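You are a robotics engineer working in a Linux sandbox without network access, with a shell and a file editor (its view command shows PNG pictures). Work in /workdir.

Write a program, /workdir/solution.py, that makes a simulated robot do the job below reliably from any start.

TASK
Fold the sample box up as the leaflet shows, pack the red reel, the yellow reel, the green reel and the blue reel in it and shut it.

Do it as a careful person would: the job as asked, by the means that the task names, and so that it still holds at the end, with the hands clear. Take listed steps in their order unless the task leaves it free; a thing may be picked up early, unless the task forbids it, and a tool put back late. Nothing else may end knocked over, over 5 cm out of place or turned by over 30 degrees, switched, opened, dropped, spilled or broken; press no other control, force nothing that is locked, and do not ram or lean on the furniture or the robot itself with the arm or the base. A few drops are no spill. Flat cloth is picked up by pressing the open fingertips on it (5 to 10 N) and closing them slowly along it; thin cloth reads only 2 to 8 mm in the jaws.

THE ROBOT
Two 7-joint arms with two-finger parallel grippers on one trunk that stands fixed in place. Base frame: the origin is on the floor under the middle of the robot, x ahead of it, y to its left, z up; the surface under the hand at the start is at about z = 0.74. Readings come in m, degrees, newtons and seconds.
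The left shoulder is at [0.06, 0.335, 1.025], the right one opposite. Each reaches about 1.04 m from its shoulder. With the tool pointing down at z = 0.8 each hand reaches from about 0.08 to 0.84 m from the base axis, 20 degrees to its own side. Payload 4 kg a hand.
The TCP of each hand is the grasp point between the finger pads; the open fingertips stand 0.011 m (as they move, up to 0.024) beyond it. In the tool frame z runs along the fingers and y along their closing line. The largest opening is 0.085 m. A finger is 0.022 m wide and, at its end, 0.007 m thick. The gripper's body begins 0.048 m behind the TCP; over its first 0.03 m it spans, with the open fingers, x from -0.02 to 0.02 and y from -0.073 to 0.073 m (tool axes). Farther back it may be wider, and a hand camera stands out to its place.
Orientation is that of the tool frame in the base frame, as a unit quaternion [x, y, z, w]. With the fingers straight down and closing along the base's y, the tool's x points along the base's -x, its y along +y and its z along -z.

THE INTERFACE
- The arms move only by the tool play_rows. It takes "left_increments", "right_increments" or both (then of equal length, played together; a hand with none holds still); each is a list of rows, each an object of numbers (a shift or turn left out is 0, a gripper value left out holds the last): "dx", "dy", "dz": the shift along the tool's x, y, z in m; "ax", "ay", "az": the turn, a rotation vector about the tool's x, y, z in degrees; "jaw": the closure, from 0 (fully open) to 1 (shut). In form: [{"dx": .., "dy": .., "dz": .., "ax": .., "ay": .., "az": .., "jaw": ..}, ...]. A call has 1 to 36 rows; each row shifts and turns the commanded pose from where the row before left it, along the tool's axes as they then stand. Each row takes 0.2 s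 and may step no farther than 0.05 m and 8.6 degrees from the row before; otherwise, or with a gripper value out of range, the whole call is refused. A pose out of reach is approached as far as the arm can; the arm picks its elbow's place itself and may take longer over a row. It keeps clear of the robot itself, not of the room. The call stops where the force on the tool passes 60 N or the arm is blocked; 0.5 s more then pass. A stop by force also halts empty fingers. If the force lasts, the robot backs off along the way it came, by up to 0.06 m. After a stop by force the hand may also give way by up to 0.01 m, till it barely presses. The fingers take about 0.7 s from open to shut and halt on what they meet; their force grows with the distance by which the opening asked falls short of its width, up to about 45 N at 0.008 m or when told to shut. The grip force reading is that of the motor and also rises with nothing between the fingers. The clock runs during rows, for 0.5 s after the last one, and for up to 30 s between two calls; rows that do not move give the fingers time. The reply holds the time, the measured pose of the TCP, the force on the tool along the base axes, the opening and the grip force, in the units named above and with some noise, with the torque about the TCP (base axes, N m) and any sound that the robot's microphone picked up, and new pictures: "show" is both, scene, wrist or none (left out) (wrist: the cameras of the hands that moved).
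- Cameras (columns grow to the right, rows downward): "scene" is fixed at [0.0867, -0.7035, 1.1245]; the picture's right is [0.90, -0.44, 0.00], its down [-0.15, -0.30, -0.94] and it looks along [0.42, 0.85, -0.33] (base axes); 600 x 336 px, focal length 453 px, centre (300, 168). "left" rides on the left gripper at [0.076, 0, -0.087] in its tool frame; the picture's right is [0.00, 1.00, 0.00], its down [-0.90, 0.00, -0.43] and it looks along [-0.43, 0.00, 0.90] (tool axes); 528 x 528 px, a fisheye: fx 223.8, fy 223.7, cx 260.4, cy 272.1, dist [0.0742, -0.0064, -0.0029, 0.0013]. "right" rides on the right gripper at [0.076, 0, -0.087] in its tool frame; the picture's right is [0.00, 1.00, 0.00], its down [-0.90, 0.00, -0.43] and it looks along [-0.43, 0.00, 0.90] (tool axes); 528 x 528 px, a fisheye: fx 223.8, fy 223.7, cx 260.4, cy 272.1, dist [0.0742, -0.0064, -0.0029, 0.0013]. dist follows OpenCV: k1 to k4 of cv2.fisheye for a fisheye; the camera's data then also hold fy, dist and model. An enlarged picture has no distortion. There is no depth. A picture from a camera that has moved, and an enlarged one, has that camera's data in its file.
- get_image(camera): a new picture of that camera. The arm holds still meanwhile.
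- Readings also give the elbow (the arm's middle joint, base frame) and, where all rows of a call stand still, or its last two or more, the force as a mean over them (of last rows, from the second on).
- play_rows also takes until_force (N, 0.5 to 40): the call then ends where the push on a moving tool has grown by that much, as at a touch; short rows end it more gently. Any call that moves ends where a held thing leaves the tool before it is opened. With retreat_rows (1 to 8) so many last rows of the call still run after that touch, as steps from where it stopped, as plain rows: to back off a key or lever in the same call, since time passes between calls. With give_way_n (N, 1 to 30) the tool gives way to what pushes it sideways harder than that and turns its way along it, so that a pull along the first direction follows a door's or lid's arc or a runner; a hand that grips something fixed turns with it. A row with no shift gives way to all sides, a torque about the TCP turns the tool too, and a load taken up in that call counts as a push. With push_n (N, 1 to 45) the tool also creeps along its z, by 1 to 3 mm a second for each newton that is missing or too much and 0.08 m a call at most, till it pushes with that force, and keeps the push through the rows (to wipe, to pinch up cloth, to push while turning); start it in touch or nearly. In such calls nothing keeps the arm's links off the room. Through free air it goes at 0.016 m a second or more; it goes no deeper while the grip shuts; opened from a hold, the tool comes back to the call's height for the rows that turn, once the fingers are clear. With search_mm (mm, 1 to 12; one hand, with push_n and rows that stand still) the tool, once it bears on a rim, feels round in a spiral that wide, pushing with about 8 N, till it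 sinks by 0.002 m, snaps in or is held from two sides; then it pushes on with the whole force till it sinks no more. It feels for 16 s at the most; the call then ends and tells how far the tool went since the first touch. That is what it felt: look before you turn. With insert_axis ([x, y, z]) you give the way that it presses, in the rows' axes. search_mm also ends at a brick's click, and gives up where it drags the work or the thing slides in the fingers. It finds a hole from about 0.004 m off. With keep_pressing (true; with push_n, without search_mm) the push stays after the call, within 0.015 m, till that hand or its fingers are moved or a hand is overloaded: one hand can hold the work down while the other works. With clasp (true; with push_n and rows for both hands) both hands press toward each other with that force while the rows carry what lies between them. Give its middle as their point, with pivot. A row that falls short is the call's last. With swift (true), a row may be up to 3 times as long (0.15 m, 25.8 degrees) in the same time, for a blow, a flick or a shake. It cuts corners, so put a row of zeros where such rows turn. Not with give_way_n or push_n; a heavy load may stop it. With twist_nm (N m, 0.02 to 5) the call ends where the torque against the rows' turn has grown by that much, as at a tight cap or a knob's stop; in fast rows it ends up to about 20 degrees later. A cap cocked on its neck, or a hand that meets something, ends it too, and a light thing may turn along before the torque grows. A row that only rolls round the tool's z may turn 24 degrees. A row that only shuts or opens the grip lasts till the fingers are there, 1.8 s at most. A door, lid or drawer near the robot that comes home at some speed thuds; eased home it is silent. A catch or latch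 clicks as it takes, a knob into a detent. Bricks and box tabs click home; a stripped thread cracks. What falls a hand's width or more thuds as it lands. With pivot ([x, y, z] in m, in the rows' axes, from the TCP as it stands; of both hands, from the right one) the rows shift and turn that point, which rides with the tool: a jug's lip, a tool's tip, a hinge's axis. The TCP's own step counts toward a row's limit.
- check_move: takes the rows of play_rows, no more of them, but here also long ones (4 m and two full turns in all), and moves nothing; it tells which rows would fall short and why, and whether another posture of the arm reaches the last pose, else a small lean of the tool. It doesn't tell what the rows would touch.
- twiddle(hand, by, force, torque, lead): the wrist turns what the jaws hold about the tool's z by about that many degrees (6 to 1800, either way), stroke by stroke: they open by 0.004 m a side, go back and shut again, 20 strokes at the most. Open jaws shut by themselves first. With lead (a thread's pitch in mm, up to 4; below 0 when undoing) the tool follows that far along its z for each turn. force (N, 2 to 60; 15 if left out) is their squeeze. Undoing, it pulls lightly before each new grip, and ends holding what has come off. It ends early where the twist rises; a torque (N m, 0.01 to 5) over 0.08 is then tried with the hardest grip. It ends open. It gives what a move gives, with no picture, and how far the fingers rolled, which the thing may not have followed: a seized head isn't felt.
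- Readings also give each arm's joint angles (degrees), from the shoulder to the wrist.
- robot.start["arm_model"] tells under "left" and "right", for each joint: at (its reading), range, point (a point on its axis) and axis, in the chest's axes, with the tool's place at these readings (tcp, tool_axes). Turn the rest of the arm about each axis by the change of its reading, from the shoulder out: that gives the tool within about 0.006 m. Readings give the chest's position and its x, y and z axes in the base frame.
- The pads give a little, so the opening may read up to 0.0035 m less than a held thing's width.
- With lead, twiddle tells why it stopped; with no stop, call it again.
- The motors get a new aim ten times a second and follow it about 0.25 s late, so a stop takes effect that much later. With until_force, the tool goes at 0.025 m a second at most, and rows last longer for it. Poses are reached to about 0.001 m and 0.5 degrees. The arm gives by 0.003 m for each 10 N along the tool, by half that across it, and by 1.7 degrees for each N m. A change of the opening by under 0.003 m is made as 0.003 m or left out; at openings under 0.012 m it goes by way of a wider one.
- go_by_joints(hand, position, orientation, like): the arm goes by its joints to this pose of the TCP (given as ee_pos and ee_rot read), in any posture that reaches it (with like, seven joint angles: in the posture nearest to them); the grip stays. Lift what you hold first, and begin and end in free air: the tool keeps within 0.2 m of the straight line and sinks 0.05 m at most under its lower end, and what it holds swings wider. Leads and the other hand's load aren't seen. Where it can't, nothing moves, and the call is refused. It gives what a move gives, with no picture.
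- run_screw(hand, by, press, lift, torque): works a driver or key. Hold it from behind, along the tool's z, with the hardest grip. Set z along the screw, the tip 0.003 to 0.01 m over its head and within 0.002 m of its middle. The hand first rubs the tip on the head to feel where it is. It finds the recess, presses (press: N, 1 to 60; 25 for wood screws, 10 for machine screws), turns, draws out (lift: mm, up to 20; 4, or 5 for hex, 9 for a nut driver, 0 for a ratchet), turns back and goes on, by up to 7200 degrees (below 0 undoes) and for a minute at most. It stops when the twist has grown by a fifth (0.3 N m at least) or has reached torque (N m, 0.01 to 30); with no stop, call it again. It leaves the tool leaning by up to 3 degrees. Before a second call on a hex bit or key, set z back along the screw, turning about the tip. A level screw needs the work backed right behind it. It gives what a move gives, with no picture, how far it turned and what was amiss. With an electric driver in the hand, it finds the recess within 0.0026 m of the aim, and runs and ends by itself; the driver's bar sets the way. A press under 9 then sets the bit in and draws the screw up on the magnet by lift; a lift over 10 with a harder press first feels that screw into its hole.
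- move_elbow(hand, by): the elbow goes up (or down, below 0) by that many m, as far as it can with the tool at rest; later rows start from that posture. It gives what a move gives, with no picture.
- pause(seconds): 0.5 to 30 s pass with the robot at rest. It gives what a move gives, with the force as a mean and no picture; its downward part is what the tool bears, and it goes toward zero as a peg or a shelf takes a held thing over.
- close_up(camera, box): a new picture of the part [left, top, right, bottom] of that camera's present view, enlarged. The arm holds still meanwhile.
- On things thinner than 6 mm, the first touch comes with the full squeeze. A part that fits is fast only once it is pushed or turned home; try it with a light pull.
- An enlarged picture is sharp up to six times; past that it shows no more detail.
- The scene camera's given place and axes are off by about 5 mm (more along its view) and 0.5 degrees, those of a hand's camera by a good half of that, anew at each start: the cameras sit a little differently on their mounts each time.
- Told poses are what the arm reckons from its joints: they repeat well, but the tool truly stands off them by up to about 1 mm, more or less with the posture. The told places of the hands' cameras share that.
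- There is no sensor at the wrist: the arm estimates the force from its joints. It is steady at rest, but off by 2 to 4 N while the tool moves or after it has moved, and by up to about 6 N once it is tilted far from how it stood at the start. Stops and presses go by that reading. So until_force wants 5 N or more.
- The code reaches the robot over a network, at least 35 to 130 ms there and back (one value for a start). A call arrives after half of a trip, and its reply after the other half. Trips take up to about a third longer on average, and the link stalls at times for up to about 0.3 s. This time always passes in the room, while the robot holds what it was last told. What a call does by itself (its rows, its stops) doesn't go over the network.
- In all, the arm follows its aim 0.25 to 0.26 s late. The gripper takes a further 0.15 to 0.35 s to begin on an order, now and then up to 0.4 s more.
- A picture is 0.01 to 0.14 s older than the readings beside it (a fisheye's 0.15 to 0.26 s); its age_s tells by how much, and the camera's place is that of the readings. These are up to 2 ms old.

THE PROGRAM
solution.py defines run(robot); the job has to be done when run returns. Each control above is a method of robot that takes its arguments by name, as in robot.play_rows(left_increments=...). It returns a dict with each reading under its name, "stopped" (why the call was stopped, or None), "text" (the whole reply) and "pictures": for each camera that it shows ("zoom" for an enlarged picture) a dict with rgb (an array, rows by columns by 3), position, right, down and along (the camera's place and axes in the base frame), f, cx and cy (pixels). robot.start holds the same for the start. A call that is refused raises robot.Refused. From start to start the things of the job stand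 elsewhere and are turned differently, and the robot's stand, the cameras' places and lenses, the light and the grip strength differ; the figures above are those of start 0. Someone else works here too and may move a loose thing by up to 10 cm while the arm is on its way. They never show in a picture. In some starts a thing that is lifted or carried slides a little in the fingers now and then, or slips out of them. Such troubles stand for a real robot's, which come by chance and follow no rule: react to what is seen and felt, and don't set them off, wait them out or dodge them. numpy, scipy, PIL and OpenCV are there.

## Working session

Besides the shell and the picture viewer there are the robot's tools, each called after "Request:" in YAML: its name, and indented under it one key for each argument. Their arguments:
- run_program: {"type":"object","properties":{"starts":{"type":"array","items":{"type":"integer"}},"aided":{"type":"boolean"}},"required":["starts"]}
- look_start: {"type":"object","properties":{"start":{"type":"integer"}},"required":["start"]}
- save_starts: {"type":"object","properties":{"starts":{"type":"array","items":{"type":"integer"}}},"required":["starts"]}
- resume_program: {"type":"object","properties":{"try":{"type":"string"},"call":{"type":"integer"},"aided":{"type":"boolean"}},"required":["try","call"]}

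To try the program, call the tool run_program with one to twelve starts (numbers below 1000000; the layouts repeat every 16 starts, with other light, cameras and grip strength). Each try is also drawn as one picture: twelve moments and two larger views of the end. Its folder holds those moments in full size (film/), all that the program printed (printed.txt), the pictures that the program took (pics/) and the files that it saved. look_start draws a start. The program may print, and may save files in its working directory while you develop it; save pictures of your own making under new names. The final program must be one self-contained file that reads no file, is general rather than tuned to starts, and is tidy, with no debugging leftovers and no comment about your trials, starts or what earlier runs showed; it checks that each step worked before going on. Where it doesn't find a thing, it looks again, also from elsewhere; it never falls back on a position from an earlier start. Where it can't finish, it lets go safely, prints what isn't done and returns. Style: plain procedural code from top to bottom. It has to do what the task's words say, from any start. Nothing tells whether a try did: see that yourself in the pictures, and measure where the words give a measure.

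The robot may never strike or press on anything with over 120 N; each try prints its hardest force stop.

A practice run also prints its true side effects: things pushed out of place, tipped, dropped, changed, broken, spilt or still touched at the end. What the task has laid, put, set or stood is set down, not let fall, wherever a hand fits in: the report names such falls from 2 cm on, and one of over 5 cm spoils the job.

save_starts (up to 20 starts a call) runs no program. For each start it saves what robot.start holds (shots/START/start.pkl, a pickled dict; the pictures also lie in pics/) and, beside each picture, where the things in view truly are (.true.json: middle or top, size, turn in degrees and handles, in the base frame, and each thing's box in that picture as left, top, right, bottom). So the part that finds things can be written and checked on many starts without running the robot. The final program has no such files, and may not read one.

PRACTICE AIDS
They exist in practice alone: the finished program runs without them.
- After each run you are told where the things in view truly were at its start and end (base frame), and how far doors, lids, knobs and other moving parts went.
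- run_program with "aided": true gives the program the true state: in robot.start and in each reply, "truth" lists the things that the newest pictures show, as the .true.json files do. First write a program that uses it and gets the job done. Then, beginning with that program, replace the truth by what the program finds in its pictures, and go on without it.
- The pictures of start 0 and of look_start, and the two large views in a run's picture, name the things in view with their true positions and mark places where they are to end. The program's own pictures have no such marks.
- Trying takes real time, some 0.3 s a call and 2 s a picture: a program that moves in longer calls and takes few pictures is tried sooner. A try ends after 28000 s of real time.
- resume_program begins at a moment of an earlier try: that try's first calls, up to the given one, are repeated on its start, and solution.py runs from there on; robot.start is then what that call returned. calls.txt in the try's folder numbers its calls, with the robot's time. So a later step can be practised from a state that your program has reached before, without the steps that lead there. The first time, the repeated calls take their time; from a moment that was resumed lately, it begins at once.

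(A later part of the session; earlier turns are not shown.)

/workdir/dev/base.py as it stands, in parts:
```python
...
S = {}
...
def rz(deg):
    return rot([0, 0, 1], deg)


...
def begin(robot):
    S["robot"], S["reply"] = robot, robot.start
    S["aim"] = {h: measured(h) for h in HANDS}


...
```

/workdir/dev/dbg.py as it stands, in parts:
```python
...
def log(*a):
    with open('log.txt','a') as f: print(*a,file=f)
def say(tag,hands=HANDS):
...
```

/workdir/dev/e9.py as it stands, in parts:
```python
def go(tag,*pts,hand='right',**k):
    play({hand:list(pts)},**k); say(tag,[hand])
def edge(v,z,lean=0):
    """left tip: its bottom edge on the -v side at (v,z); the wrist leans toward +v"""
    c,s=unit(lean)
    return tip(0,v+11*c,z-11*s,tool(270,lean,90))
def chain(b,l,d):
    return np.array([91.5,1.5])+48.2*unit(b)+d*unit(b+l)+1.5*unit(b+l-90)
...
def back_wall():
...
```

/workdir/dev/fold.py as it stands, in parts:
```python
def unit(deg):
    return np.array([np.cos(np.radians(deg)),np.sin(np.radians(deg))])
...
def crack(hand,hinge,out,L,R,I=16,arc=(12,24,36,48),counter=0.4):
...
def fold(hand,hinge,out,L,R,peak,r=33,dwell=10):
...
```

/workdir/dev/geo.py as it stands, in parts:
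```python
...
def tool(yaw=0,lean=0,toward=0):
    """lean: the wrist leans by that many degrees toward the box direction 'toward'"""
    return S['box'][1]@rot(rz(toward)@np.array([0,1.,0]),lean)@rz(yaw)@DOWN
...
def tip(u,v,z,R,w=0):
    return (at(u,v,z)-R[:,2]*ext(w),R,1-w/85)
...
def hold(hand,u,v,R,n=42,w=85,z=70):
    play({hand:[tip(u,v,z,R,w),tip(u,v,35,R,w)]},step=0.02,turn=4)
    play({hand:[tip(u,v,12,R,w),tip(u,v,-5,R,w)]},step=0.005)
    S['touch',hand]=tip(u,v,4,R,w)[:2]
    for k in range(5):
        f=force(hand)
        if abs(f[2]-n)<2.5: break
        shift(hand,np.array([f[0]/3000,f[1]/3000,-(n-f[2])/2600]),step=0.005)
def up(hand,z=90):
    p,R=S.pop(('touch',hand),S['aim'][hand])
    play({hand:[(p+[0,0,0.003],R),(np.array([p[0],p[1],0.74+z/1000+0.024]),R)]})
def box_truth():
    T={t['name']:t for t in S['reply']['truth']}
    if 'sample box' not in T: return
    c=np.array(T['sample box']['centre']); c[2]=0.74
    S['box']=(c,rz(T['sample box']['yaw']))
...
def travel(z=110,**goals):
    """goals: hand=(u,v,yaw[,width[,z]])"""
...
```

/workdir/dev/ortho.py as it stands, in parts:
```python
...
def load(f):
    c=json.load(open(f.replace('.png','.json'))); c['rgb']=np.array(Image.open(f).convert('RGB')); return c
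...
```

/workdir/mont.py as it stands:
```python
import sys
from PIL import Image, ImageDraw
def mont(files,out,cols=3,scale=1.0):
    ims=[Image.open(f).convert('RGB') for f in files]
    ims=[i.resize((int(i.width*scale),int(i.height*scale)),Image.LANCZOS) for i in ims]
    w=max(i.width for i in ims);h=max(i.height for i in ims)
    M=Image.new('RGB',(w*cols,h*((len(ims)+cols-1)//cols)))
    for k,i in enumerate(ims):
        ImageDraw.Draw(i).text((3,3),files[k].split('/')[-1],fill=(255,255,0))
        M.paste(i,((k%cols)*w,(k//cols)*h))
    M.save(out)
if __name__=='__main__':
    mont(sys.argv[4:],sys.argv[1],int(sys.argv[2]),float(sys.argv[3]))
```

View /workdir/pics/ortho.png

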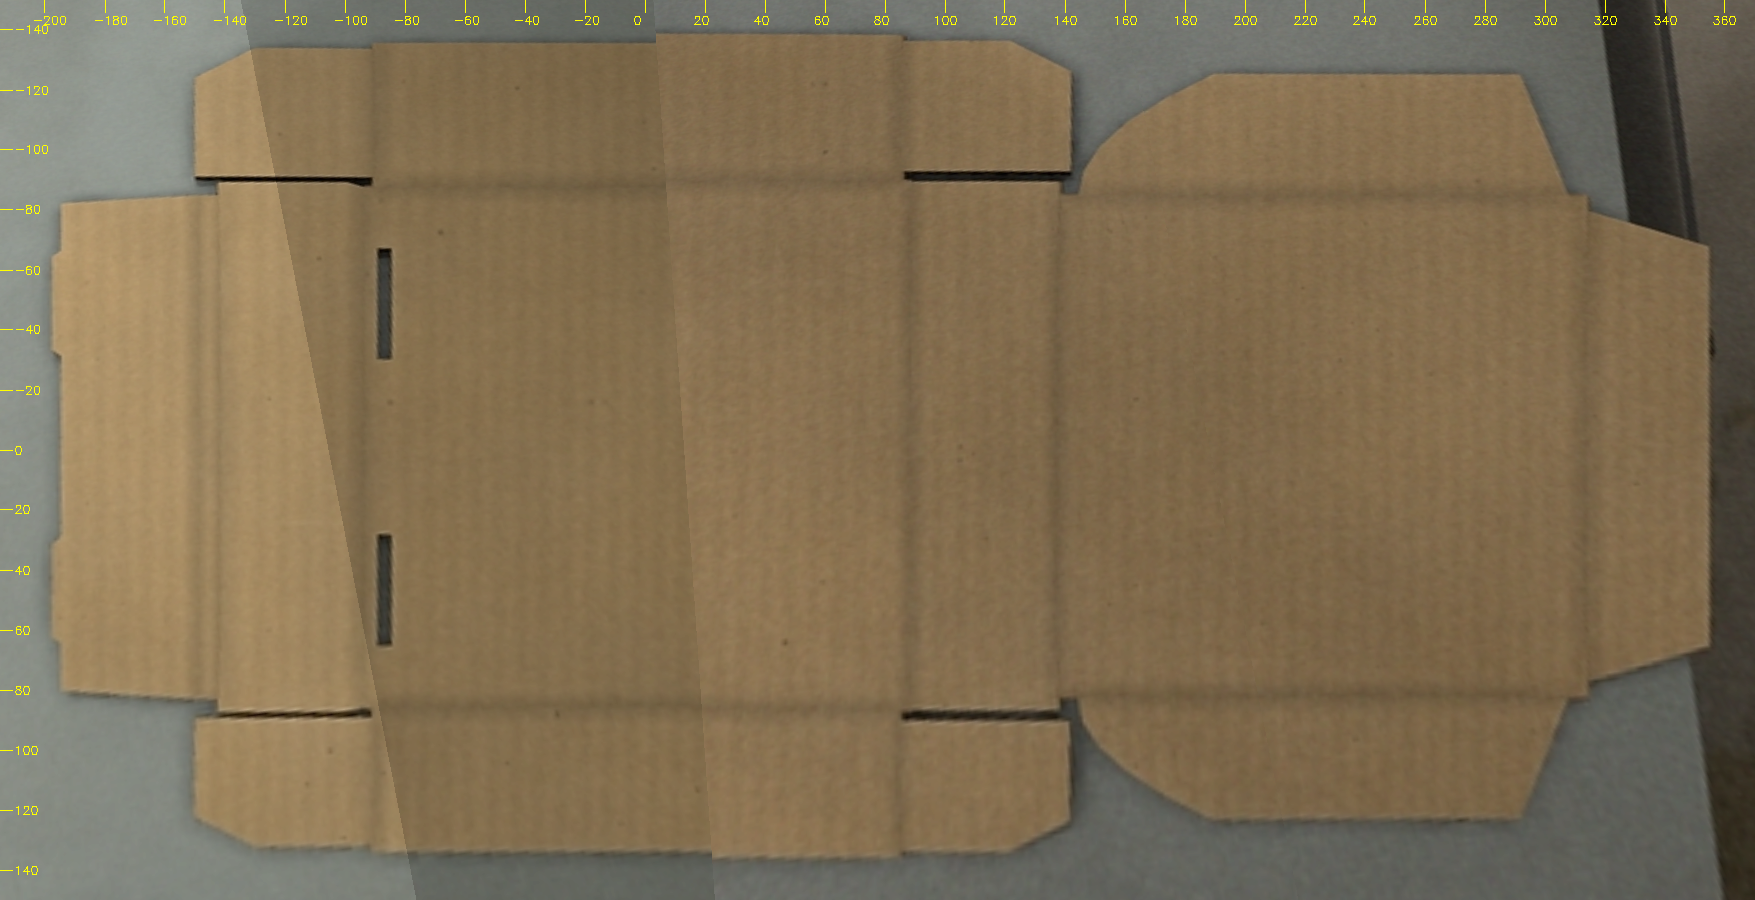

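```bash
cd /workdir; python - <<'E'
import json,glob
for f in glob.glob('/workdir/shots/7/pics/*scene*true*'):
    for t in json.load(open(f))['things']:
        if 'reel' in t['name'] or 'flap' in t['name']: print(t)
E
cat > dev/e11.py <<'E'

def lid_flap(pf):
    hold('right',0,205,tool(-270,14,270),42); say('hold',['right'])
    crack('left',(0,312.6),90,42.4,tool(270),16)
    fold('left',(0,312.6),90,42.4,tool(270),pf,r=30)
    up('right',100)
    travel(120,right=(0,50,-270,85))
def pack(reels):
    travel(150,left=(-60,200,90,85,260))
    for name,(su,sv) in zip(('red','yellow','green','blue'),((1,1),(-1,1),(1,-1),(-1,-1))):
        u,v=(S['box'][1].T@(np.array(reels[name])-S['box'][0]))[:2]*1000
        travel(120,right=(u,v,-90,85))
        R=tool(-90); p=tip(u,v,3,R,54)[0]
        go('grip',(p+[0,0,0.04],R,0),(p,R,0),(p,R,0.55),(p,R,0.55),(p,R,0.55),(p,R,0.55))
        go('lift',(p+[0,0,0.09],R,0.55))
        yaw=-135 if su==sv else -225
        travel(right=(31*su,31*sv,yaw,38,90))
        R=tool(yaw); p=tip(31*su,31*sv,6.5,R,54)[0]
        go('set',(p+[0,0,0.03],R,0.55),(p+[0,0,0.008],R,0.55),(p,R,0.55),(p,R,0.55))
        go('open',(p,R,1-66/85),(p,R,1-66/85),(p,R,1-66/85),(p,R,1-66/85),(p+[0,0,0.1],R,1-66/85))
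    log('CALL',S['reply']['t'])
def run(robot):
    begin(robot); S['box']=(np.array([0.359,-0.086,0.74]),rz(-10)); box_truth(); lid_flap(125); back_wall()
    pack(dict(red=[0.618,0.178,0.74],yellow=[0.621,0.096,0.74],green=[0.604,-0.005,0.74],blue=[0.554,-0.167,0.74]))
    robot.get_image(camera='right')
E
./mk base dbg geo fold e9 e11
```

```text
{'name': 'red reel', 'centre': [0.618, 0.178, 0.751], 'size': [0.054, 0.054, 0.022], 'yaw': 93.0, 'tilt': 0, 'foot_top_z': [0.74, 0.762], 'box': [337, 196, 361, 212]}
{'name': 'yellow reel', 'centre': [0.621, 0.096, 0.751], 'size': [0.054, 0.054, 0.022], 'yaw': -72.0, 'tilt': 0, 'foot_top_z': [0.74, 0.762], 'box': [353, 205, 379, 223]}
{'name': 'green reel', 'centre': [0.604, -0.005, 0.751], 'size': [0.054, 0.054, 0.022], 'yaw': 173.0, 'tilt': 0, 'foot_top_z': [0.74, 0.762], 'box': [366, 220, 396, 240]}
{'name': 'blue reel', 'centre': [0.554, -0.167, 0.751], 'size': [0.054, 0.054, 0.022], 'yaw': -87.0, 'tilt': 0, 'foot_top_z': [0.74, 0.762], 'box': [382, 253, 418, 280]}
{'name': 'sample box lid flap', 'centre': [0.417, 0.343, 0.741], 'handles': [[0.418, 0.355, 0.741]], 'moves': 'turns', 'axis': [0.99, -0.14, 0.0], 'pivot': [0.414, 0.323, 0.741], 'now': 0.0, 'shut_open': [90.0, 0.0], 'box': [218, 193, 280, 199]}
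```

Request:
resume_program:
  try: "040_start7"
  call: 123
  aided: true

```text
start 7: the program ran to its end; ended at 489 s after 60 calls; force stops 0; side effects: none; picture: runs/049_start7/film.png
truly, at the start (base frame, m): sample box middle [0.371, 0.014, 0.741], turned -8.0 degrees; red reel middle [0.618, 0.178, 0.751], turned 93.0 degrees; sample box inside top [0.372, 0.016, 0.743], turned -8.0 degrees; yellow reel middle [0.621, 0.096, 0.751], turned -72.0 degrees; green reel middle [0.604, -0.005, 0.751], turned 173.0 degrees; blue reel middle [0.554, -0.167, 0.751], turned -87.0 degrees; sample box right lid wing middle [0.502, 0.227, 0.741], turned to 0.0 degrees (shut 90.0, open 0.0); sample box right back ear middle [0.497, 0.113, 0.741], turned to 0.0 degrees (shut 90.0, open 0.0); sample box lid middle [0.402, 0.238, 0.741], turned to 0.0 degrees (shut 90.0, open 0.0); sample box back wall middle [0.387, 0.129, 0.741], turned to -0.0 degrees (shut 90.0, open 0.0); sample box lid flap middle [0.417, 0.343, 0.741], turned to 0.0 degrees (shut 90.0, open 0.0); sample box right side middle [0.481, -0.001, 0.741], turned to 0.0 degrees (shut 90.0, open 0.0); sample box left lid wing middle [0.303, 0.255, 0.741], turned to 0.0 degrees (shut 90.0, open 0.0); sample box left back ear middle [0.278, 0.143, 0.741], turned to 0.0 degrees (shut 90.0, open 0.0); sample box right front ear middle [0.465, -0.118, 0.741], turned to -0.0 degrees (shut 90.0, open 0.0); alcohol bottle middle [0.325, -0.345, 0.783], turned -90.0 degrees
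truly, at the end (base frame, m): sample box middle [0.349, -0.09, 0.741], turned -7.0 degrees; red reel middle [0.618, 0.178, 0.751], turned 93.0 degrees; sample box inside top [0.349, -0.088, 0.743], turned -7.0 degrees; yellow reel middle [0.334, -0.051, 0.754], turned 152.0 degrees; green reel middle [0.385, -0.123, 0.754], turned 38.0 degrees; blue reel middle [0.323, -0.113, 0.754], turned -134.0 degrees; sample box wall top middle [0.339, -0.177, 0.789], turned to 91.8 degrees (shut 90.0, open 0.0); sample box inner wall middle [0.339, -0.174, 0.766], turned to 87.4 degrees (shut 90.0, open 0.0); sample box left side middle [0.263, -0.079, 0.766], turned to 90.6 degrees (shut 90.0, open 0.0); sample box front wall middle [0.338, -0.181, 0.766], turned to 89.4 degrees (shut 90.0, open 0.0); sample box lid flap middle [0.38, 0.168, 0.894], turned to 76.0 degrees (shut 90.0, open 0.0); sample box right side middle [0.435, -0.1, 0.766], turned to 90.6 degrees (shut 90.0, open 0.0); sample box left back ear middle [0.3, 0.004, 0.765], turned to 93.0 degrees (shut 90.0, open 0.0); sample box right back ear middle [0.418, -0.007, 0.765], turned to 86.7 degrees (shut 90.0, open 0.0); sample box left lid wing middle [0.291, 0.108, 0.84], turned to 94.0 degrees (shut 90.0, open 0.0); sample box back wall middle [0.362, 0.02, 0.756], turned to 38.0 degrees (shut 90.0, open 0.0)
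truly, parts that move: sample box right lid wing turns from 90 (shut) to 0 (open) degrees: 0 at the start, 0 to 96.4 on the way, 94.9 at the end; sample box right back ear turns from 90 (shut) to 0 (open) degrees: 0 at the start, 0 to 90.1 on the way, 86.7 at the end; sample box lid turns from 90 (shut) to 0 (open) degrees: 0 at the start, -0.6 to 2.4 on the way, -0.6 at the end; sample box back wall turns from 90 (shut) to 0 (open) degrees: -0 at the start, -0.2 to 90.6 on the way, 38 at the end; sample box lid flap turns from 90 (shut) to 0 (open) degrees: 0 at the start, 0 to 128.6 on the way, 76 at the end; sample box right side turns from 90 (shut) to 0 (open) degrees: 0 at the start, 0 to 90.7 on the way, 90.6 at the end; sample box left lid wing turns from 90 (shut) to 0 (open) degrees: 0 at the start, 0 to 94.6 on the way, 94 at the end; sample box left back ear turns from 90 (shut) to 0 (open) degrees: 0 at the start, 0 to 93.1 on the way, 93 at the end
```

```bash
cd /workdir; ./lg; tail -2 $(ls -d runs/* | tail -1)/calls.txt
```

```text
hold R(0.2 205.5 4.6) F(-2 -4 40) j6=25 RS=91 LS=91 RBE=86 LBE=93 WT=92 RW=95 LW=95 box(0.359, -0.086, 0.742, -10.0, 0)
crack I16 L(-1.6 351.5 28.4) F(-6 20 14) j6=43 R(0.3 205.5 4.4) F(-2 -11 43) j6=26 LF=46
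 rel LF=19
fold125 L(-1.4 305.6 26.2) F(-1 5 2) j6=44 LF=128
 rel LF=76
hold L(-35.7 9.2 3.9) F(-1 3 33) j6=24 FW=89
astride R(81.4 218.8 11.5) F(-1 -1 1) j6=79 w40 g0
pinch R(80.6 218.2 9.8) F(-2 -1 1) j6=79 w3 g40
b12 R(81.1 213.8 35.1) F(-2 1 -1) j6=60 w3 g39 BW=11 LID=2
b30 R(81.0 197.2 71.1) F(0 -0 -5) j6=34 w3 g40 BW=29
b51 R(80.8 165.1 104.7) F(2 -1 -5) j6=5 w3 g40 RBE=88 BW=50
b72 R(80.9 122.5 124.8) F(2 2 -8) j6=-18 w3 g39 BW=72 LID=0
b90 R(81.0 83.5 128.5) F(2 4 -5) j6=-25 w3 g39 RBE=90 BW=89 RW=96
b93 R(81.4 77.6 128.0) F(2 7 -5) j6=-25 w3 g39 BW=91 LID=2 box(0.359, -0.088, 0.741, -10.0, 0)
dwell L(-35.2 8.9 3.6) F(-2 2 34) j6=24 R(81.4 77.6 128.0) F(2 7 -5) j6=-25 w3 g39
back R(81.9 150.2 114.0) F(4 -0 -2) j6=-5 w3 g40 RBE=88 BW=57
open R(73.5 109.9 158.8) F(0 2 -1) j6=3 w30 g0 BW=38 LID=-0 RW=95
away R(98.5 -60.5 171.5) F(0 2 2) j6=60
end L(-35.1 9.7 144.3) F(-1 1 1) j6=45 R(98.6 -60.4 171.2) F(0 2 2) j6=60
CALL 426.4
   #t433 ['right hand out of reach, approached as far as the arm can: row 9 (row 9: joint 4 at its end (1 is at the shoulder); short by 0.039 m and 0.0 degrees)']
   #t434 ['right hand out of reach, approached as far as the arm can: row 1 (row 1: joint 4 at its end (1 is at the shoulder); short by 0.01 m and 0.0 degrees)']
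grip R(199.2 275.0 107.4) F(1 0 2) j6=100
   #t435 ['right hand out of reach, approached as far as the arm can: row 1 (row 1: joint 4 at its end (1 is at the shoulder); short by 0.031 m and 1.0 degrees)']
lift R(198.6 276.9 95.7) F(1 -0 2) j6=99 w38 g0
set R(31.0 30.8 3.3) F(-0 -0 3) j6=33 w38 g0 box(0.357, -0.088, 0.741, -9.0, 0)
open R(31.7 31.2 108.8) F(1 -0 1) j6=48 w66 g0
grip R(226.4 226.6 2.9) F(-1 -1 2) j6=78 w53 g45
lift R(226.6 226.0 92.7) F(1 1 0) j6=88 w53 g45
set R(-30.4 31.0 6.0) F(2 2 2) j6=25 w53 g45 box(0.349, -0.09, 0.741, -7.0, 0)
open R(-31.0 30.2 108.3) F(2 0 2) j6=42 w66 g0
grip R(227.4 124.1 3.6) F(0 1 2) j6=64 w54 g45
lift R(227.0 123.6 93.7) F(0 -1 0) j6=74 w54 g45
set R(31.6 -31.2 6.9) F(1 1 2) j6=25 w54 g44
open R(31.2 -31.2 110.0) F(-1 -0 0) j6=42 w67 g0
grip R(206.0 -44.4 3.4) F(-0 -1 2) j6=49 w54 g44
lift R(206.3 -45.1 93.8) F(0 -1 -1) j6=60 w54 g45
set R(-30.8 -31.5 7.1) F(2 -1 1) j6=22 w54 g44
open R(-30.5 -31.7 110.5) F(0 -0 1) j6=41 w66 g0
CALL 488.7
182 488.7 s play_rows
183 488.8 s get_image
```

```bash
cd /workdir
cat > dev/e10.py <<'E'

RP=lambda: tool(-270,25,270)
def face(v,z,w=70):
    """right hand's +v bottom edge"""
    c,s=unit(25)
    return tip(0,v-11*c,z-11*s,RP(),w)
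def pin():
    R=RP()
    go('pin',tip(0,-98,100,R,70),tip(0,-98,64,R,70),tip(0,-98,64,R,70))
    go('pin',tip(0,-98,42,R,70),step=0.004)
def shut():
    travel(170,right=(0,-150,-270,70,130)); travel(left=(0,200,270,0,260)); box_truth()
    travel(left=(0,300,270,0,260))
    pin()
    go('behind',edge(300,125),hand='left')
    for arc in ((40,48,56),(64,72,80,88)):
        go('b%d'%arc[-1],*[edge(chain(b,0,173)[0],chain(b,0,173)[1]-18) for b in arc],hand='left')
    P=lambda l: edge(*chain(90,l,np.interp(l,[10,90],[100,115])))
    for arc in ((10,20,30),(38,45,55)):
        go('lid%d'%arc[-1],*map(P,arc),hand='left')
    go('unpin',tip(0,-98,56,RP(),70),face(-125,70))
    log('CALL',S['reply']['t'])
    go('lid73',P(65),P(73),hand='left'); box_truth()
    for v,z in ((-105,60),(-97,57),(-90,55),(-84,54.5),(-79,54.5),(-75,54.5)):
        go('guide',face(v,z))
    for l in (76,79,82):
        go('lid%d'%l,P(l),hand='left')
    go('away',face(-90,58),face(-160,100))
    log('CALL',S['reply']['t'])
    for l in (85,88,90,92,94,96):
        go('lid%d'%l,P(l),hand='left')
    S['robot'].pause(seconds=10); say('dwell')
    log('CALL',S['reply']['t'])
    for z in (46,50,54,58,64,72,100,200): go('rel',edge(-24,z),hand='left')
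    for k in range(3): S['reply']=S['robot'].pause(seconds=10); S['robot'].get_image(camera='scene'); say('end',[])
    S['robot'].close_up(camera='scene',box=[150,130,370,280])
def run(robot):
    begin(robot); S['box']=(np.array([0.349,-0.09,0.74]),rz(-7)); box_truth(); shut()
E
./mk base dbg geo fold e9 e10
```

```text
(no output)
```

Request:
resume_program:
  try: "049_start7"
  call: 183
  aided: true

```text
start 7: the program ran to its end; ended at 576 s after 45 calls; force stops 0; side effects: none; picture: runs/050_start7/film.png
truly, at the start (base frame, m): sample box middle [0.371, 0.014, 0.741], turned -8.0 degrees; red reel middle [0.618, 0.178, 0.751], turned 93.0 degrees; sample box inside top [0.372, 0.016, 0.743], turned -8.0 degrees; yellow reel middle [0.621, 0.096, 0.751], turned -72.0 degrees; green reel middle [0.604, -0.005, 0.751], turned 173.0 degrees; blue reel middle [0.554, -0.167, 0.751], turned -87.0 degrees; sample box right lid wing middle [0.502, 0.227, 0.741], turned to 0.0 degrees (shut 90.0, open 0.0); sample box right back ear middle [0.497, 0.113, 0.741], turned to 0.0 degrees (shut 90.0, open 0.0); sample box lid middle [0.402, 0.238, 0.741], turned to 0.0 degrees (shut 90.0, open 0.0); sample box back wall middle [0.387, 0.129, 0.741], turned to -0.0 degrees (shut 90.0, open 0.0); sample box lid flap middle [0.417, 0.343, 0.741], turned to 0.0 degrees (shut 90.0, open 0.0); sample box right side middle [0.481, -0.001, 0.741], turned to 0.0 degrees (shut 90.0, open 0.0); sample box left lid wing middle [0.303, 0.255, 0.741], turned to 0.0 degrees (shut 90.0, open 0.0); sample box left back ear middle [0.278, 0.143, 0.741], turned to 0.0 degrees (shut 90.0, open 0.0); sample box right front ear middle [0.465, -0.118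, 0.741], turned to -0.0 degrees (shut 90.0, open 0.0); alcohol bottle middle [0.325, -0.345, 0.783], turned -90.0 degrees
truly, at the end (base frame, m): sample box middle [0.35, -0.09, 0.741], turned -7.0 degrees; red reel middle [0.618, 0.178, 0.751], turned 93.0 degrees; alcohol bottle middle [0.325, -0.345, 0.783], turned -90.0 degrees; sample box wall top middle [0.339, -0.178, 0.789], turned to 91.1 degrees (shut 90.0, open 0.0); sample box front wall middle [0.338, -0.181, 0.766], turned to 89.4 degrees (shut 90.0, open 0.0); sample box lid flap middle [0.34, -0.17, 0.769], turned to 87.0 degrees (shut 90.0, open 0.0); grease pot middle [0.26, -0.379, 0.763], turned -90.0 degrees; needle case middle [0.325, -0.415, 0.775], turned -90.0 degrees; sample box lid middle [0.351, -0.083, 0.789], turned to 92.7 degrees (shut 90.0, open 0.0); sample box left lid wing middle [0.27, -0.076, 0.77], turned to 94.0 degrees (shut 90.0, open 0.0); sample box right lid wing middle [0.43, -0.096, 0.77], turned to 94.8 degrees (shut 90.0, open 0.0); sample box left side middle [0.264, -0.079, 0.766], turned to 90.5 degrees (shut 90.0, open 0.0); sample box right side middle [0.435, -0.1, 0.766], turned to 90.6 degrees (shut 90.0, open 0.0); sample box back wall middle [0.361, 0.002, 0.766], turned to 87.7 degrees (shut 90.0, open 0.0); sample box left back ear middle [0.302, 0.004, 0.765], turned to 92.6 degrees (shut 90.0, open 0.0); teal caddy middle [0.495, -0.415, 0.753], turned -90.0 degrees
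truly, parts that move: sample box right lid wing turns from 90 (shut) to 0 (open) degrees: 0 at the start, 0 to 96.4 on the way, 94.8 at the end; sample box right back ear turns from 90 (shut) to 0 (open) degrees: 0 at the start, 0 to 90.1 on the way, 86.7 at the end; sample box lid turns from 90 (shut) to 0 (open) degrees: 0 at the start, -0.6 to 92.8 on the way, 92.7 at the end; sample box back wall turns from 90 (shut) to 0 (open) degrees: -0 at the start, -0.2 to 90.6 on the way, 87.7 at the end; sample box lid flap turns from 90 (shut) to 0 (open) degrees: 0 at the start, 0 to 128.6 on the way, 87 at the end; sample box right side turns from 90 (shut) to 0 (open) degrees: 0 at the start, 0 to 90.7 on the way, 90.6 at the end; sample box left lid wing turns from 90 (shut) to 0 (open) degrees: 0 at the start, 0 to 94.6 on the way, 94 at the end; sample box left back ear turns from 90 (shut) to 0 (open) degrees: 0 at the start, 0 to 93.1 on the way, 92.6 at the end
```

```bash
cd /workdir; ./lg; tail -2 $(ls -d runs/* | tail -1)/calls.txt
```

```text
pin R(-0.1 -97.9 63.5) F(0 -0 1) j6=12 w70 g0 RS=91 LS=91 RBE=87 LBE=93 FW=89 WT=92 IW=87 LF=76 box(0.349, -0.09, 0.741, -7.0, 0)
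pin R(-0.0 -97.8 47.2) F(-1 -1 16) j6=7 w72 g5
behind L(0.4 310.7 124.4) F(-2 2 2) j6=54 RW=95 LW=94
b56 L(0.1 226.9 165.5) F(-1 1 1) j6=63
b88 L(-0.0 111.0 204.7) F(-2 3 1) j6=74 LID=6
lid30 L(0.4 51.7 140.3) F(-0 4 2) j6=70 BW=91 LID=29 box(0.349, -0.09, 0.743, -7.0, 1)
lid55 L(-0.4 13.6 112.9) F(0 2 2) j6=70 LID=55 box(0.349, -0.089, 0.741, -7.0, 0)
   #t511 ['stopped in row 2 (right hand): the held thing left the tool; the commanded pose is now the measured one']
unpin R(0.3 -135.7 65.4) F(1 -0 -1) j6=16 w70 g0
CALL 511.7
lid73 L(0.7 -4.8 84.2) F(1 1 4) j6=68 LID=72 box(0.349, -0.091, 0.741, -7.0, 0)
guide R(-0.9 -115.0 55.4) F(0 -0 2) j6=11 w70 g0
guide R(-0.1 -107.1 52.2) F(-0 -1 -0) j6=10 w70 g0
guide R(-0.5 -100.2 50.4) F(-1 -1 -1) j6=8 w70 g0
guide R(-0.0 -94.4 49.5) F(-0 -3 -2) j6=8 w70 g0 LF=84
guide R(-0.1 -90.5 50.2) F(-0 -6 1) j6=7 w70 g1 LF=90
guide R(0.1 -86.8 51.7) F(1 -7 4) j6=8 w71 g2 LF=97
lid76 L(0.4 -6.8 78.9) F(1 3 4) j6=67 LID=75 LF=104
lid79 L(0.3 -8.6 73.8) F(-0 4 5) j6=67 LID=78
lid82 L(0.3 -10.0 68.4) F(-0 3 6) j6=66 LID=81 LF=108
away R(-0.4 -170.4 95.5) F(-1 2 -1) j6=28 w70 g0 LF=95
CALL 521.1
lid85 L(0.4 -11.6 61.9) F(-0 2 5) j6=66 LID=84
lid88 L(0.7 -12.9 56.0) F(1 2 4) j6=65 LID=87 LF=92
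lid90 L(0.6 -13.7 51.3) F(-1 3 3) j6=65 LID=90 LF=91
lid92 L(0.6 -13.0 47.9) F(-1 2 3) j6=64 LID=92 LF=88
lid94 L(0.6 -12.8 47.1) F(-1 3 9) j6=64
lid96 L(0.7 -13.6 46.5) F(-3 4 15) j6=64
dwell L(0.7 -13.6 46.5) F(-3 4 15) j6=64 R(-0.3 -170.0 95.3) F(-1 2 -1) j6=28 w70 g0
CALL 525.9
rel L(0.9 -13.6 46.8) F(-1 3 5) j6=64
rel L(1.0 -13.4 50.1) F(0 -0 2) j6=64
rel L(0.2 -14.2 54.6) F(-0 1 1) j6=65
rel L(0.9 -14.1 58.0) F(1 2 0) j6=66
rel L(0.8 -13.7 65.0) F(0 1 2) j6=66
rel L(0.7 -13.5 72.0) F(-1 2 2) j6=67
rel L(-0.0 -13.6 100.9) F(-0 1 1) j6=70
rel L(-0.0 -13.8 199.4) F(1 2 0) j6=82
end
end
end
227 575.9 s get_image
228 576.0 s close_up
```

```bash
cd /workdir
python mont.py pics/m.png 2 1.0 runs/050_start7/pics/*_zoom.png | true; ls runs/050_start7/pics; cp runs/050_start7/pics/*zoom.png pics/m.png 2>/dev/null
```

```text
228_right.json
228_right.png
270_scene.json
270_scene.png
272_scene.json
272_scene.png
274_scene.json
274_scene.png
275_zoom.json
275_zoom.png
```

View /workdir/runs/050_start7/film.png

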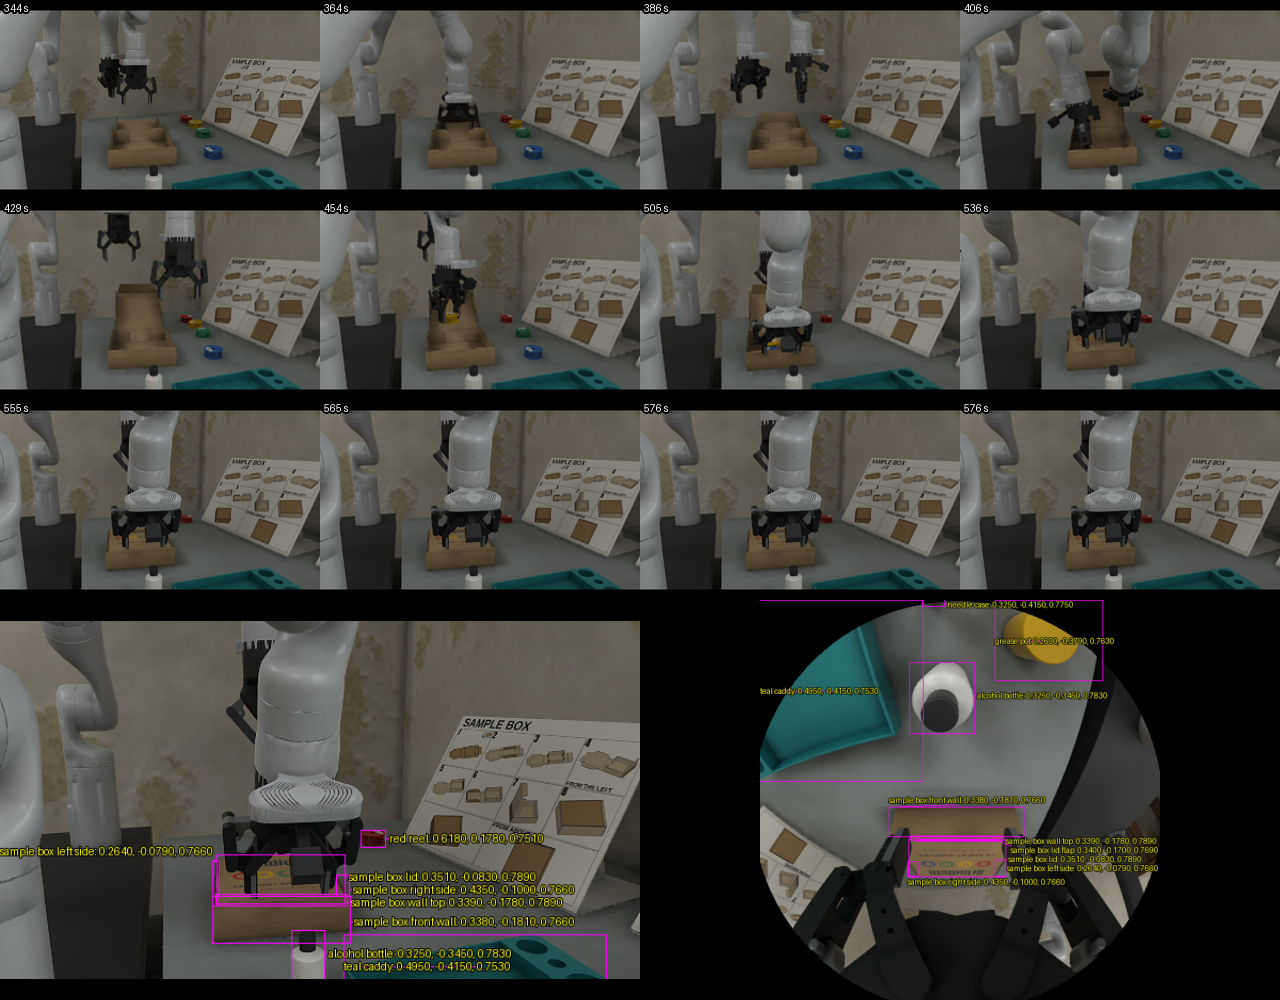

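View /workdir/pics/ortho_all.png

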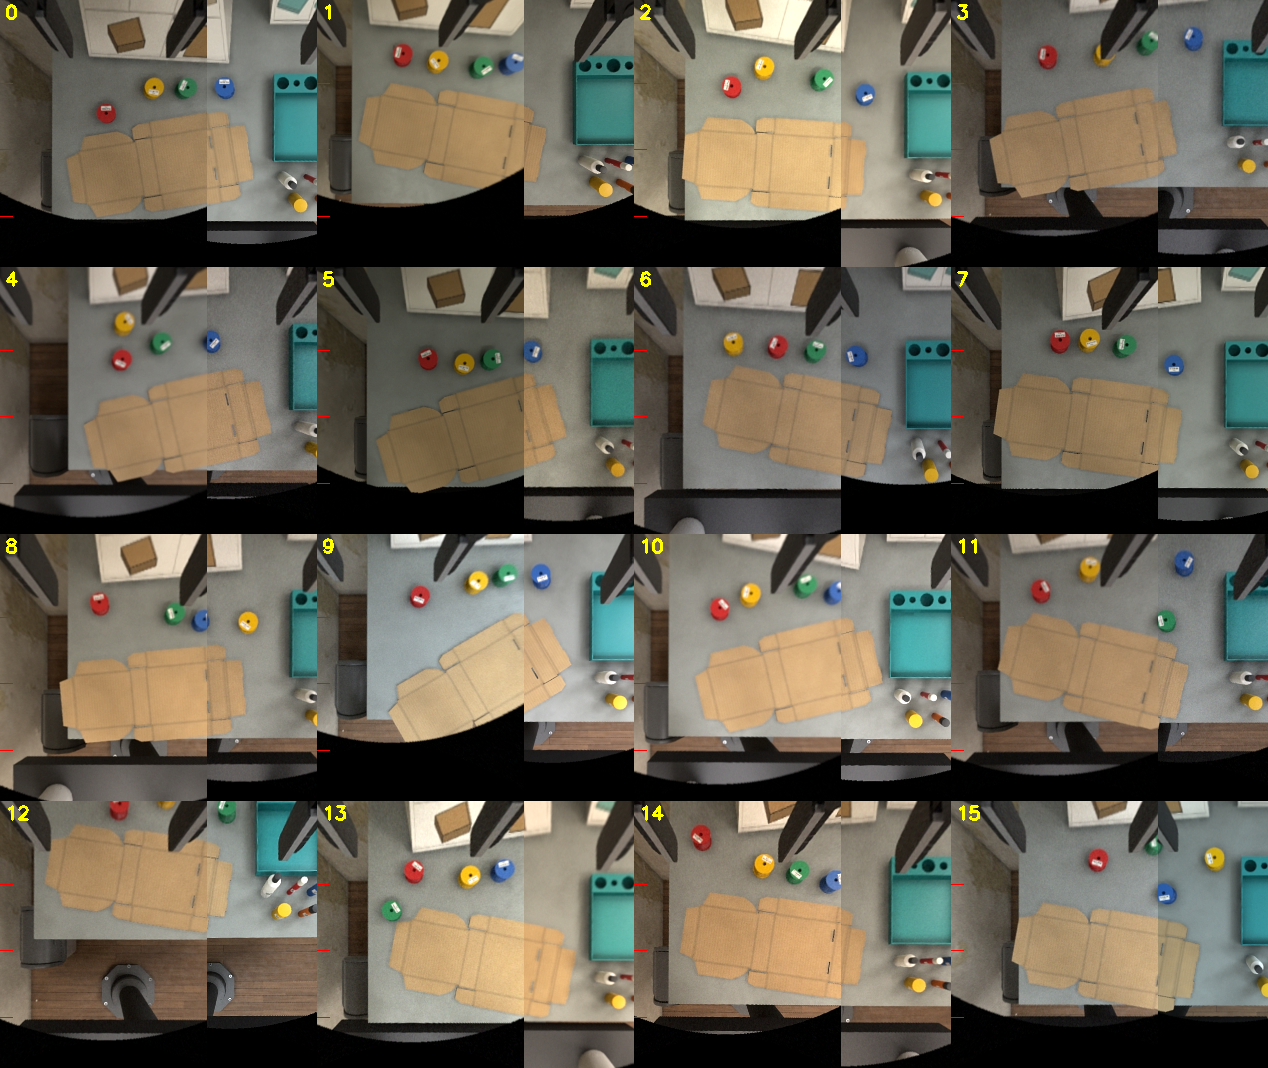

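```bash
cd /workdir; python - <<'E'
import pickle,json,glob,numpy as np
s=pickle.load(open('shots/7/start.pkl','rb'))
print(s.keys())
for h in ('left','right'):
    print(h, json.dumps(s['arm_model'][h]))
for i in range(16):
    s=pickle.load(open(f'shots/{i}/start.pkl','rb'))
    T={}
    for f in glob.glob(f'shots/{i}/pics/*true*'):
        for t in json.load(open(f))['things']: T[t['name']]=t
    b=T['sample box']; c=np.array(b['centre']); a=np.radians(b['yaw']); R=np.array([[np.cos(a),np.sin(a)],[-np.sin(a),np.cos(a)]])
    L=lambda n: tuple(int(x) for x in (R@(np.array(T[n]['centre'])-c)[:2]*1000)) if n in T else None
    print(i,b['centre'],b['yaw'],b.get('size'),'chest',s['chest position'] if 'chest position' in s else None,[L(n+' reel') for n in ('red','yellow','green','blue')],{n[:7]:L(n) for n in T if 'reel' not in n and 'sample' not in n and 'leaf' not in n})
E
```

```text
dict_keys(['stopped', 'text', 't', 'left_ee_pos', 'left_ee_rot', 'left_force', 'left_moment', 'left_gripper_width', 'left_finger_force', 'left_joint angles', 'left_elbow', 'right_ee_pos', 'right_ee_rot', 'right_force', 'right_moment', 'right_gripper_width', 'right_finger_force', 'right_joint angles', 'right_elbow', 'chest position', 'chest axes', 'pictures', 'arm_model'])
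left {"at": [-11.61, 30.39, -43.52, 87.27, 21.66, 71.02, 144.89], "range": [[-175.0, 175.0], [-126.0, 126.0], [-175.0, 175.0], [2.0, 145.0], [-175.0, 175.0], [-117.0, 117.0], [-175.0, 175.0]], "point": [[0.06, 0.33, -0.1284], [0.0589, 0.3353, 0.0], [0.1619, 0.3629, 0.1815], [0.2634, 0.3791, 0.3652], [0.4219, 0.2606, 0.2995], [0.5038, 0.2029, 0.2651], [0.5038, 0.2029, 0.0976]], "axis": [[0.0, 0.0, -1.0], [-0.2013, 0.9795, 0.0], [0.4956, 0.1018, 0.8626], [0.4358, 0.8299, -0.3484], [0.774, -0.5431, -0.3254], [0.5746, 0.8185, 0.0006], [0.0002, 0.0006, -1.0]], "slides": [false, false, false, false, false, false, false], "tcp": [0.5038, 0.2029, -0.0444], "tool_axes": [[-1.0, -0.0008, -0.0002], [-0.0008, 1.0, 0.0006], [0.0002, 0.0006, -1.0]]}
right {"at": [-23.71, 31.28, -64.07, 78.65, 27.89, 86.81, 141.68], "range": [[-175.0, 175.0], [-126.0, 126.0], [-175.0, 175.0], [2.0, 145.0], [-175.0, 175.0], [-117.0, 117.0], [-175.0, 175.0]], "point": [[0.06, -0.33, -0.1284], [0.0578, -0.3349, 0.0], [0.1553, -0.3847, 0.1798], [0.2519, -0.4241, 0.3626], [0.4119, -0.2906, 0.3542], [0.4948, -0.2249, 0.3485], [0.4949, -0.2246, 0.181]], "axis": [[0.0, 0.0, 1.0], [0.4021, 0.9156, 0.0], [-0.4754, 0.2088, -0.8546], [-0.5279, 0.7095, 0.4669], [-0.7836, -0.6189, 0.0544], [-0.6198, 0.7848, -0.0002], [-0.0011, -0.0006, 1.0]], "slides": [false, false, false, false, false, false, false], "tcp": [0.495, -0.2245, 0.039], "tool_axes": [[-1.0, 0.0003, -0.0011], [0.0003, 1.0, 0.0006], [0.0011, 0.0006, -1.0]]}
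0 [0.367, -0.054, 0.741] 9.0 [0.173, 0.183, 0.003] chest [-0.0002, 0.0001, 1.0248] [(176, 212), (227, 65), (211, -28), (194, -152)] {}
1 [0.427, 0.02, 0.741] -11.0 [0.173, 0.183, 0.003] chest [-0.0, -0.0, 1.0249] [(201, 271), (202, 169), (209, 43), (237, -41)] {}
2 [0.358, 0.0, 0.741] -4.0 [0.173, 0.183, 0.003] chest [0.0, 0.0001, 1.025] [(210, 223), (273, 134), (251, -36), (213, -180)] {}
3 [0.434, 0.025, 0.741] 11.0 [0.173, 0.183, 0.003] chest [0.0001, 0.0002, 1.0248] [(267, 138), (244, -22), (252, -154), (240, -303)] {'alcohol': (-79, -361)}
4 [0.389, -0.105, 0.741] 13.0 [0.173, 0.183, 0.003] chest [0.0, -0.0001, 1.0249] [(227, 202), (328, 171), (249, 79), (220, -78)] {'alcohol': (-78, -279)}
5 [0.366, -0.037, 0.741] 16.0 [0.173, 0.183, 0.003] chest [-0.0, -0.0001, 1.0248] [(249, 139), (208, 45), (199, -34), (182, -164)] {'alcohol': (-124, -284)}
6 [0.378, -0.068, 0.741] -11.0 [0.173, 0.183, 0.003] chest [-0.0001, -0.0001, 1.0252] [(193, 181), (176, 307), (201, 73), (216, -64)] {'teal ca': (181, -318), 'alcohol': (0, -282), 'needle ': (14, -350)}
7 [0.371, 0.014, 0.741] -8.0 [0.173, 0.183, 0.003] chest [-0.0001, -0.0, 1.0251] [(221, 196), (236, 115), (233, 13), (206, -153)] {'alcohol': (4, -361)}
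8 [0.376, -0.035, 0.741] 5.0 [0.173, 0.183, 0.003] chest [0.0, 0.0, 1.0248] [(282, 212), (185, -221), (233, -3), (206, -82)] {'alcohol': (-32, -358)}
9 [0.435, -0.053, 0.741] 30.0 [0.173, 0.183, 0.003] chest [0.0, 0.0, 1.0245] [(315, 100), (268, -64), (244, -148), (183, -242)] {'alcohol': (-154, -247), 'needle ': (-189, -308)}
10 [0.441, -0.039, 0.741] 14.0 [0.173, 0.183, 0.003] chest [0.0, -0.0002, 1.0249] [(238, 234), (257, 138), (244, -22), (204, -104)] {'alcohol': (-125, -232), 'needle ': (-142, -300)}
11 [0.427, -0.003, 0.741] -13.0 [0.173, 0.183, 0.003] chest [-0.0001, 0.0, 1.0247] [(184, 278), (275, 158), (186, -102), (361, -116)] {'alcohol': (74, -333)}
12 [0.612, 0.008, 0.741] -9.0 [0.173, 0.183, 0.003] chest [0.0, -0.0001, 1.0248] [(181, 172), (237, 39), (226, -153), (204, -51)] {'alcohol': (10, -305), 'grease ': (-48, -348), 'needle ': (21, -374), 'nozzle ': (-36, -419)}
13 [0.357, -0.071, 0.741] -11.0 [0.173, 0.183, 0.003] chest [0.0, -0.0001, 1.0249] [(213, 330), (228, 174), (91, 371), (264, 84)] {}
14 [0.411, 0.006, 0.741] -8.0 [0.173, 0.183, 0.003] chest [0.0002, -0.0001, 1.0248] [(268, 334), (212, 148), (208, 49), (196, -52)] {}
15 [0.377, -0.04, 0.741] -10.0 [0.173, 0.183, 0.003] chest [-0.0, 0.0001, 1.0249] [(266, 152), (328, -194), (344, -4), (207, -72)] {'alcohol': (59, -349), 'teal ca': (239, -389), 'needle ': (71, -418)}
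```

```bash
cd /workdir; cat > t5.py <<'E'
import numpy as np
B={0:(.367,-.054,9),1:(.427,.02,-11),2:(.358,0,-4),3:(.434,.025,11),4:(.389,-.105,13),5:(.366,-.037,16),6:(.378,-.068,-11),7:(.371,.014,-8),8:(.376,-.035,5),9:(.435,-.053,30),10:(.441,-.039,14),11:(.427,-.003,-13),12:(.612,.008,-9),13:(.357,-.071,-11),14:(.411,.006,-8),15:(.377,-.04,-10)}
K=[('Rside','R',151,0,334,0),('RearB','R',131,102,348,0),('Lhold','L',-99,0,316,0),('Lside','L',-151,0,334,0),('LearB','L',-131,102,348,0),('Rfront','R',0,-209,334,0),('Lhf','L',0,176,290,0),
('Rwing','R',140,205,334,1),('Lhw','L',-55,205,321,1),('Lwing','L',-140,205,334,1),('Rhw','R',55,205,321,1),('Lflap','L',0,371,334,1),('Rpinch','R',50,305,330,1),('Llid','L',0,311,460,1),('Ltop','L',0,111,540,1),('Lend','L',0,-12,380,1),('Rpin','R',0,-229,340,1)]
print('        '+' '.join('%6s'%k[0] for k in K))
for i,(x,y,a) in B.items():
    c,s=np.cos(np.radians(a)),np.sin(np.radians(a))
    def D(k,d):
        u,v=k[2]/1000,(k[3]-d*k[5])/1000
        return np.linalg.norm([x+c*u-s*v-.06,y+s*u+c*v-(.335 if k[1]=='L' else -.335),.74+k[4]/1000-1.025])
    d=0
    while d<150 and max(D(k,d) for k in K if k[5] and k[1]=='R')>0.69: d+=5
    print('%2d d%3d '%(i,d)+' '.join('%6.2f'%D(k,d) for k in K))
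E
python t5.py
```

```text
         Rside  RearB  Lhold  Lside  LearB Rfront    Lhf  Rwing    Lhw  Lwing    Rhw  Lflap Rpinch   Llid   Ltop   Lend   Rpin
 0 d  0   0.55   0.59   0.46   0.44   0.35   0.35   0.35   0.65   0.30   0.25   0.59   0.25   0.67   0.32   0.48   0.51   0.35
 1 d130   0.61   0.67   0.40   0.36   0.33   0.36   0.43   0.66   0.40   0.33   0.60   0.42   0.69   0.46   0.56   0.58   0.30
 2 d 55   0.56   0.61   0.39   0.36   0.29   0.31   0.35   0.65   0.31   0.25   0.60   0.32   0.69   0.37   0.48   0.51   0.29
 3 d115   0.65   0.69   0.43   0.41   0.33   0.44   0.37   0.69   0.38   0.33   0.62   0.33   0.68   0.40   0.55   0.60   0.44
 4 d  0   0.55   0.57   0.52   0.51   0.42   0.38   0.39   0.63   0.34   0.31   0.56   0.26   0.62   0.34   0.52   0.57   0.38
 5 d  0   0.57   0.59   0.45   0.45   0.35   0.38   0.33   0.66   0.28   0.25   0.59   0.21   0.66   0.29   0.46   0.50   0.38
 6 d 15   0.53   0.58   0.44   0.41   0.35   0.29   0.42   0.65   0.37   0.29   0.60   0.39   0.69   0.43   0.52   0.54   0.28
 7 d 80   0.57   0.63   0.38   0.34   0.29   0.32   0.37   0.65   0.34   0.26   0.60   0.36   0.69   0.40   0.50   0.52   0.28
 8 d 10   0.56   0.61   0.44   0.42   0.34   0.35   0.36   0.67   0.31   0.25   0.61   0.29   0.69   0.35   0.48   0.51   0.35
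 9 d  0   0.62   0.62   0.53   0.53   0.43   0.49   0.37   0.66   0.33   0.32   0.58   0.21   0.63   0.30   0.50   0.56   0.50
10 d 35   0.63   0.65   0.49   0.48   0.39   0.44   0.39   0.69   0.36   0.32   0.62   0.31   0.68   0.38   0.54   0.58   0.45
11 d110   0.60   0.66   0.42   0.38   0.34   0.35   0.44   0.66   0.41   0.33   0.61   0.44   0.69   0.47   0.56   0.58   0.30
12 d150   0.77   0.82   0.55   0.51   0.49   0.54   0.60   0.79   0.57   0.49   0.73   0.60   0.79   0.63   0.70   0.72   0.50
13 d  0   0.51   0.56   0.44   0.41   0.34   0.27   0.40   0.65   0.34   0.27   0.60   0.37   0.69   0.41   0.50   0.52   0.26
14 d100   0.60   0.65   0.41   0.37   0.32   0.35   0.41   0.66   0.38   0.31   0.61   0.40   0.69   0.44   0.54   0.56   0.31
15 d 40   0.54   0.60   0.42   0.39   0.33   0.30   0.40   0.65   0.36   0.28   0.60   0.38   0.69   0.42   0.52   0.53   0.28
```

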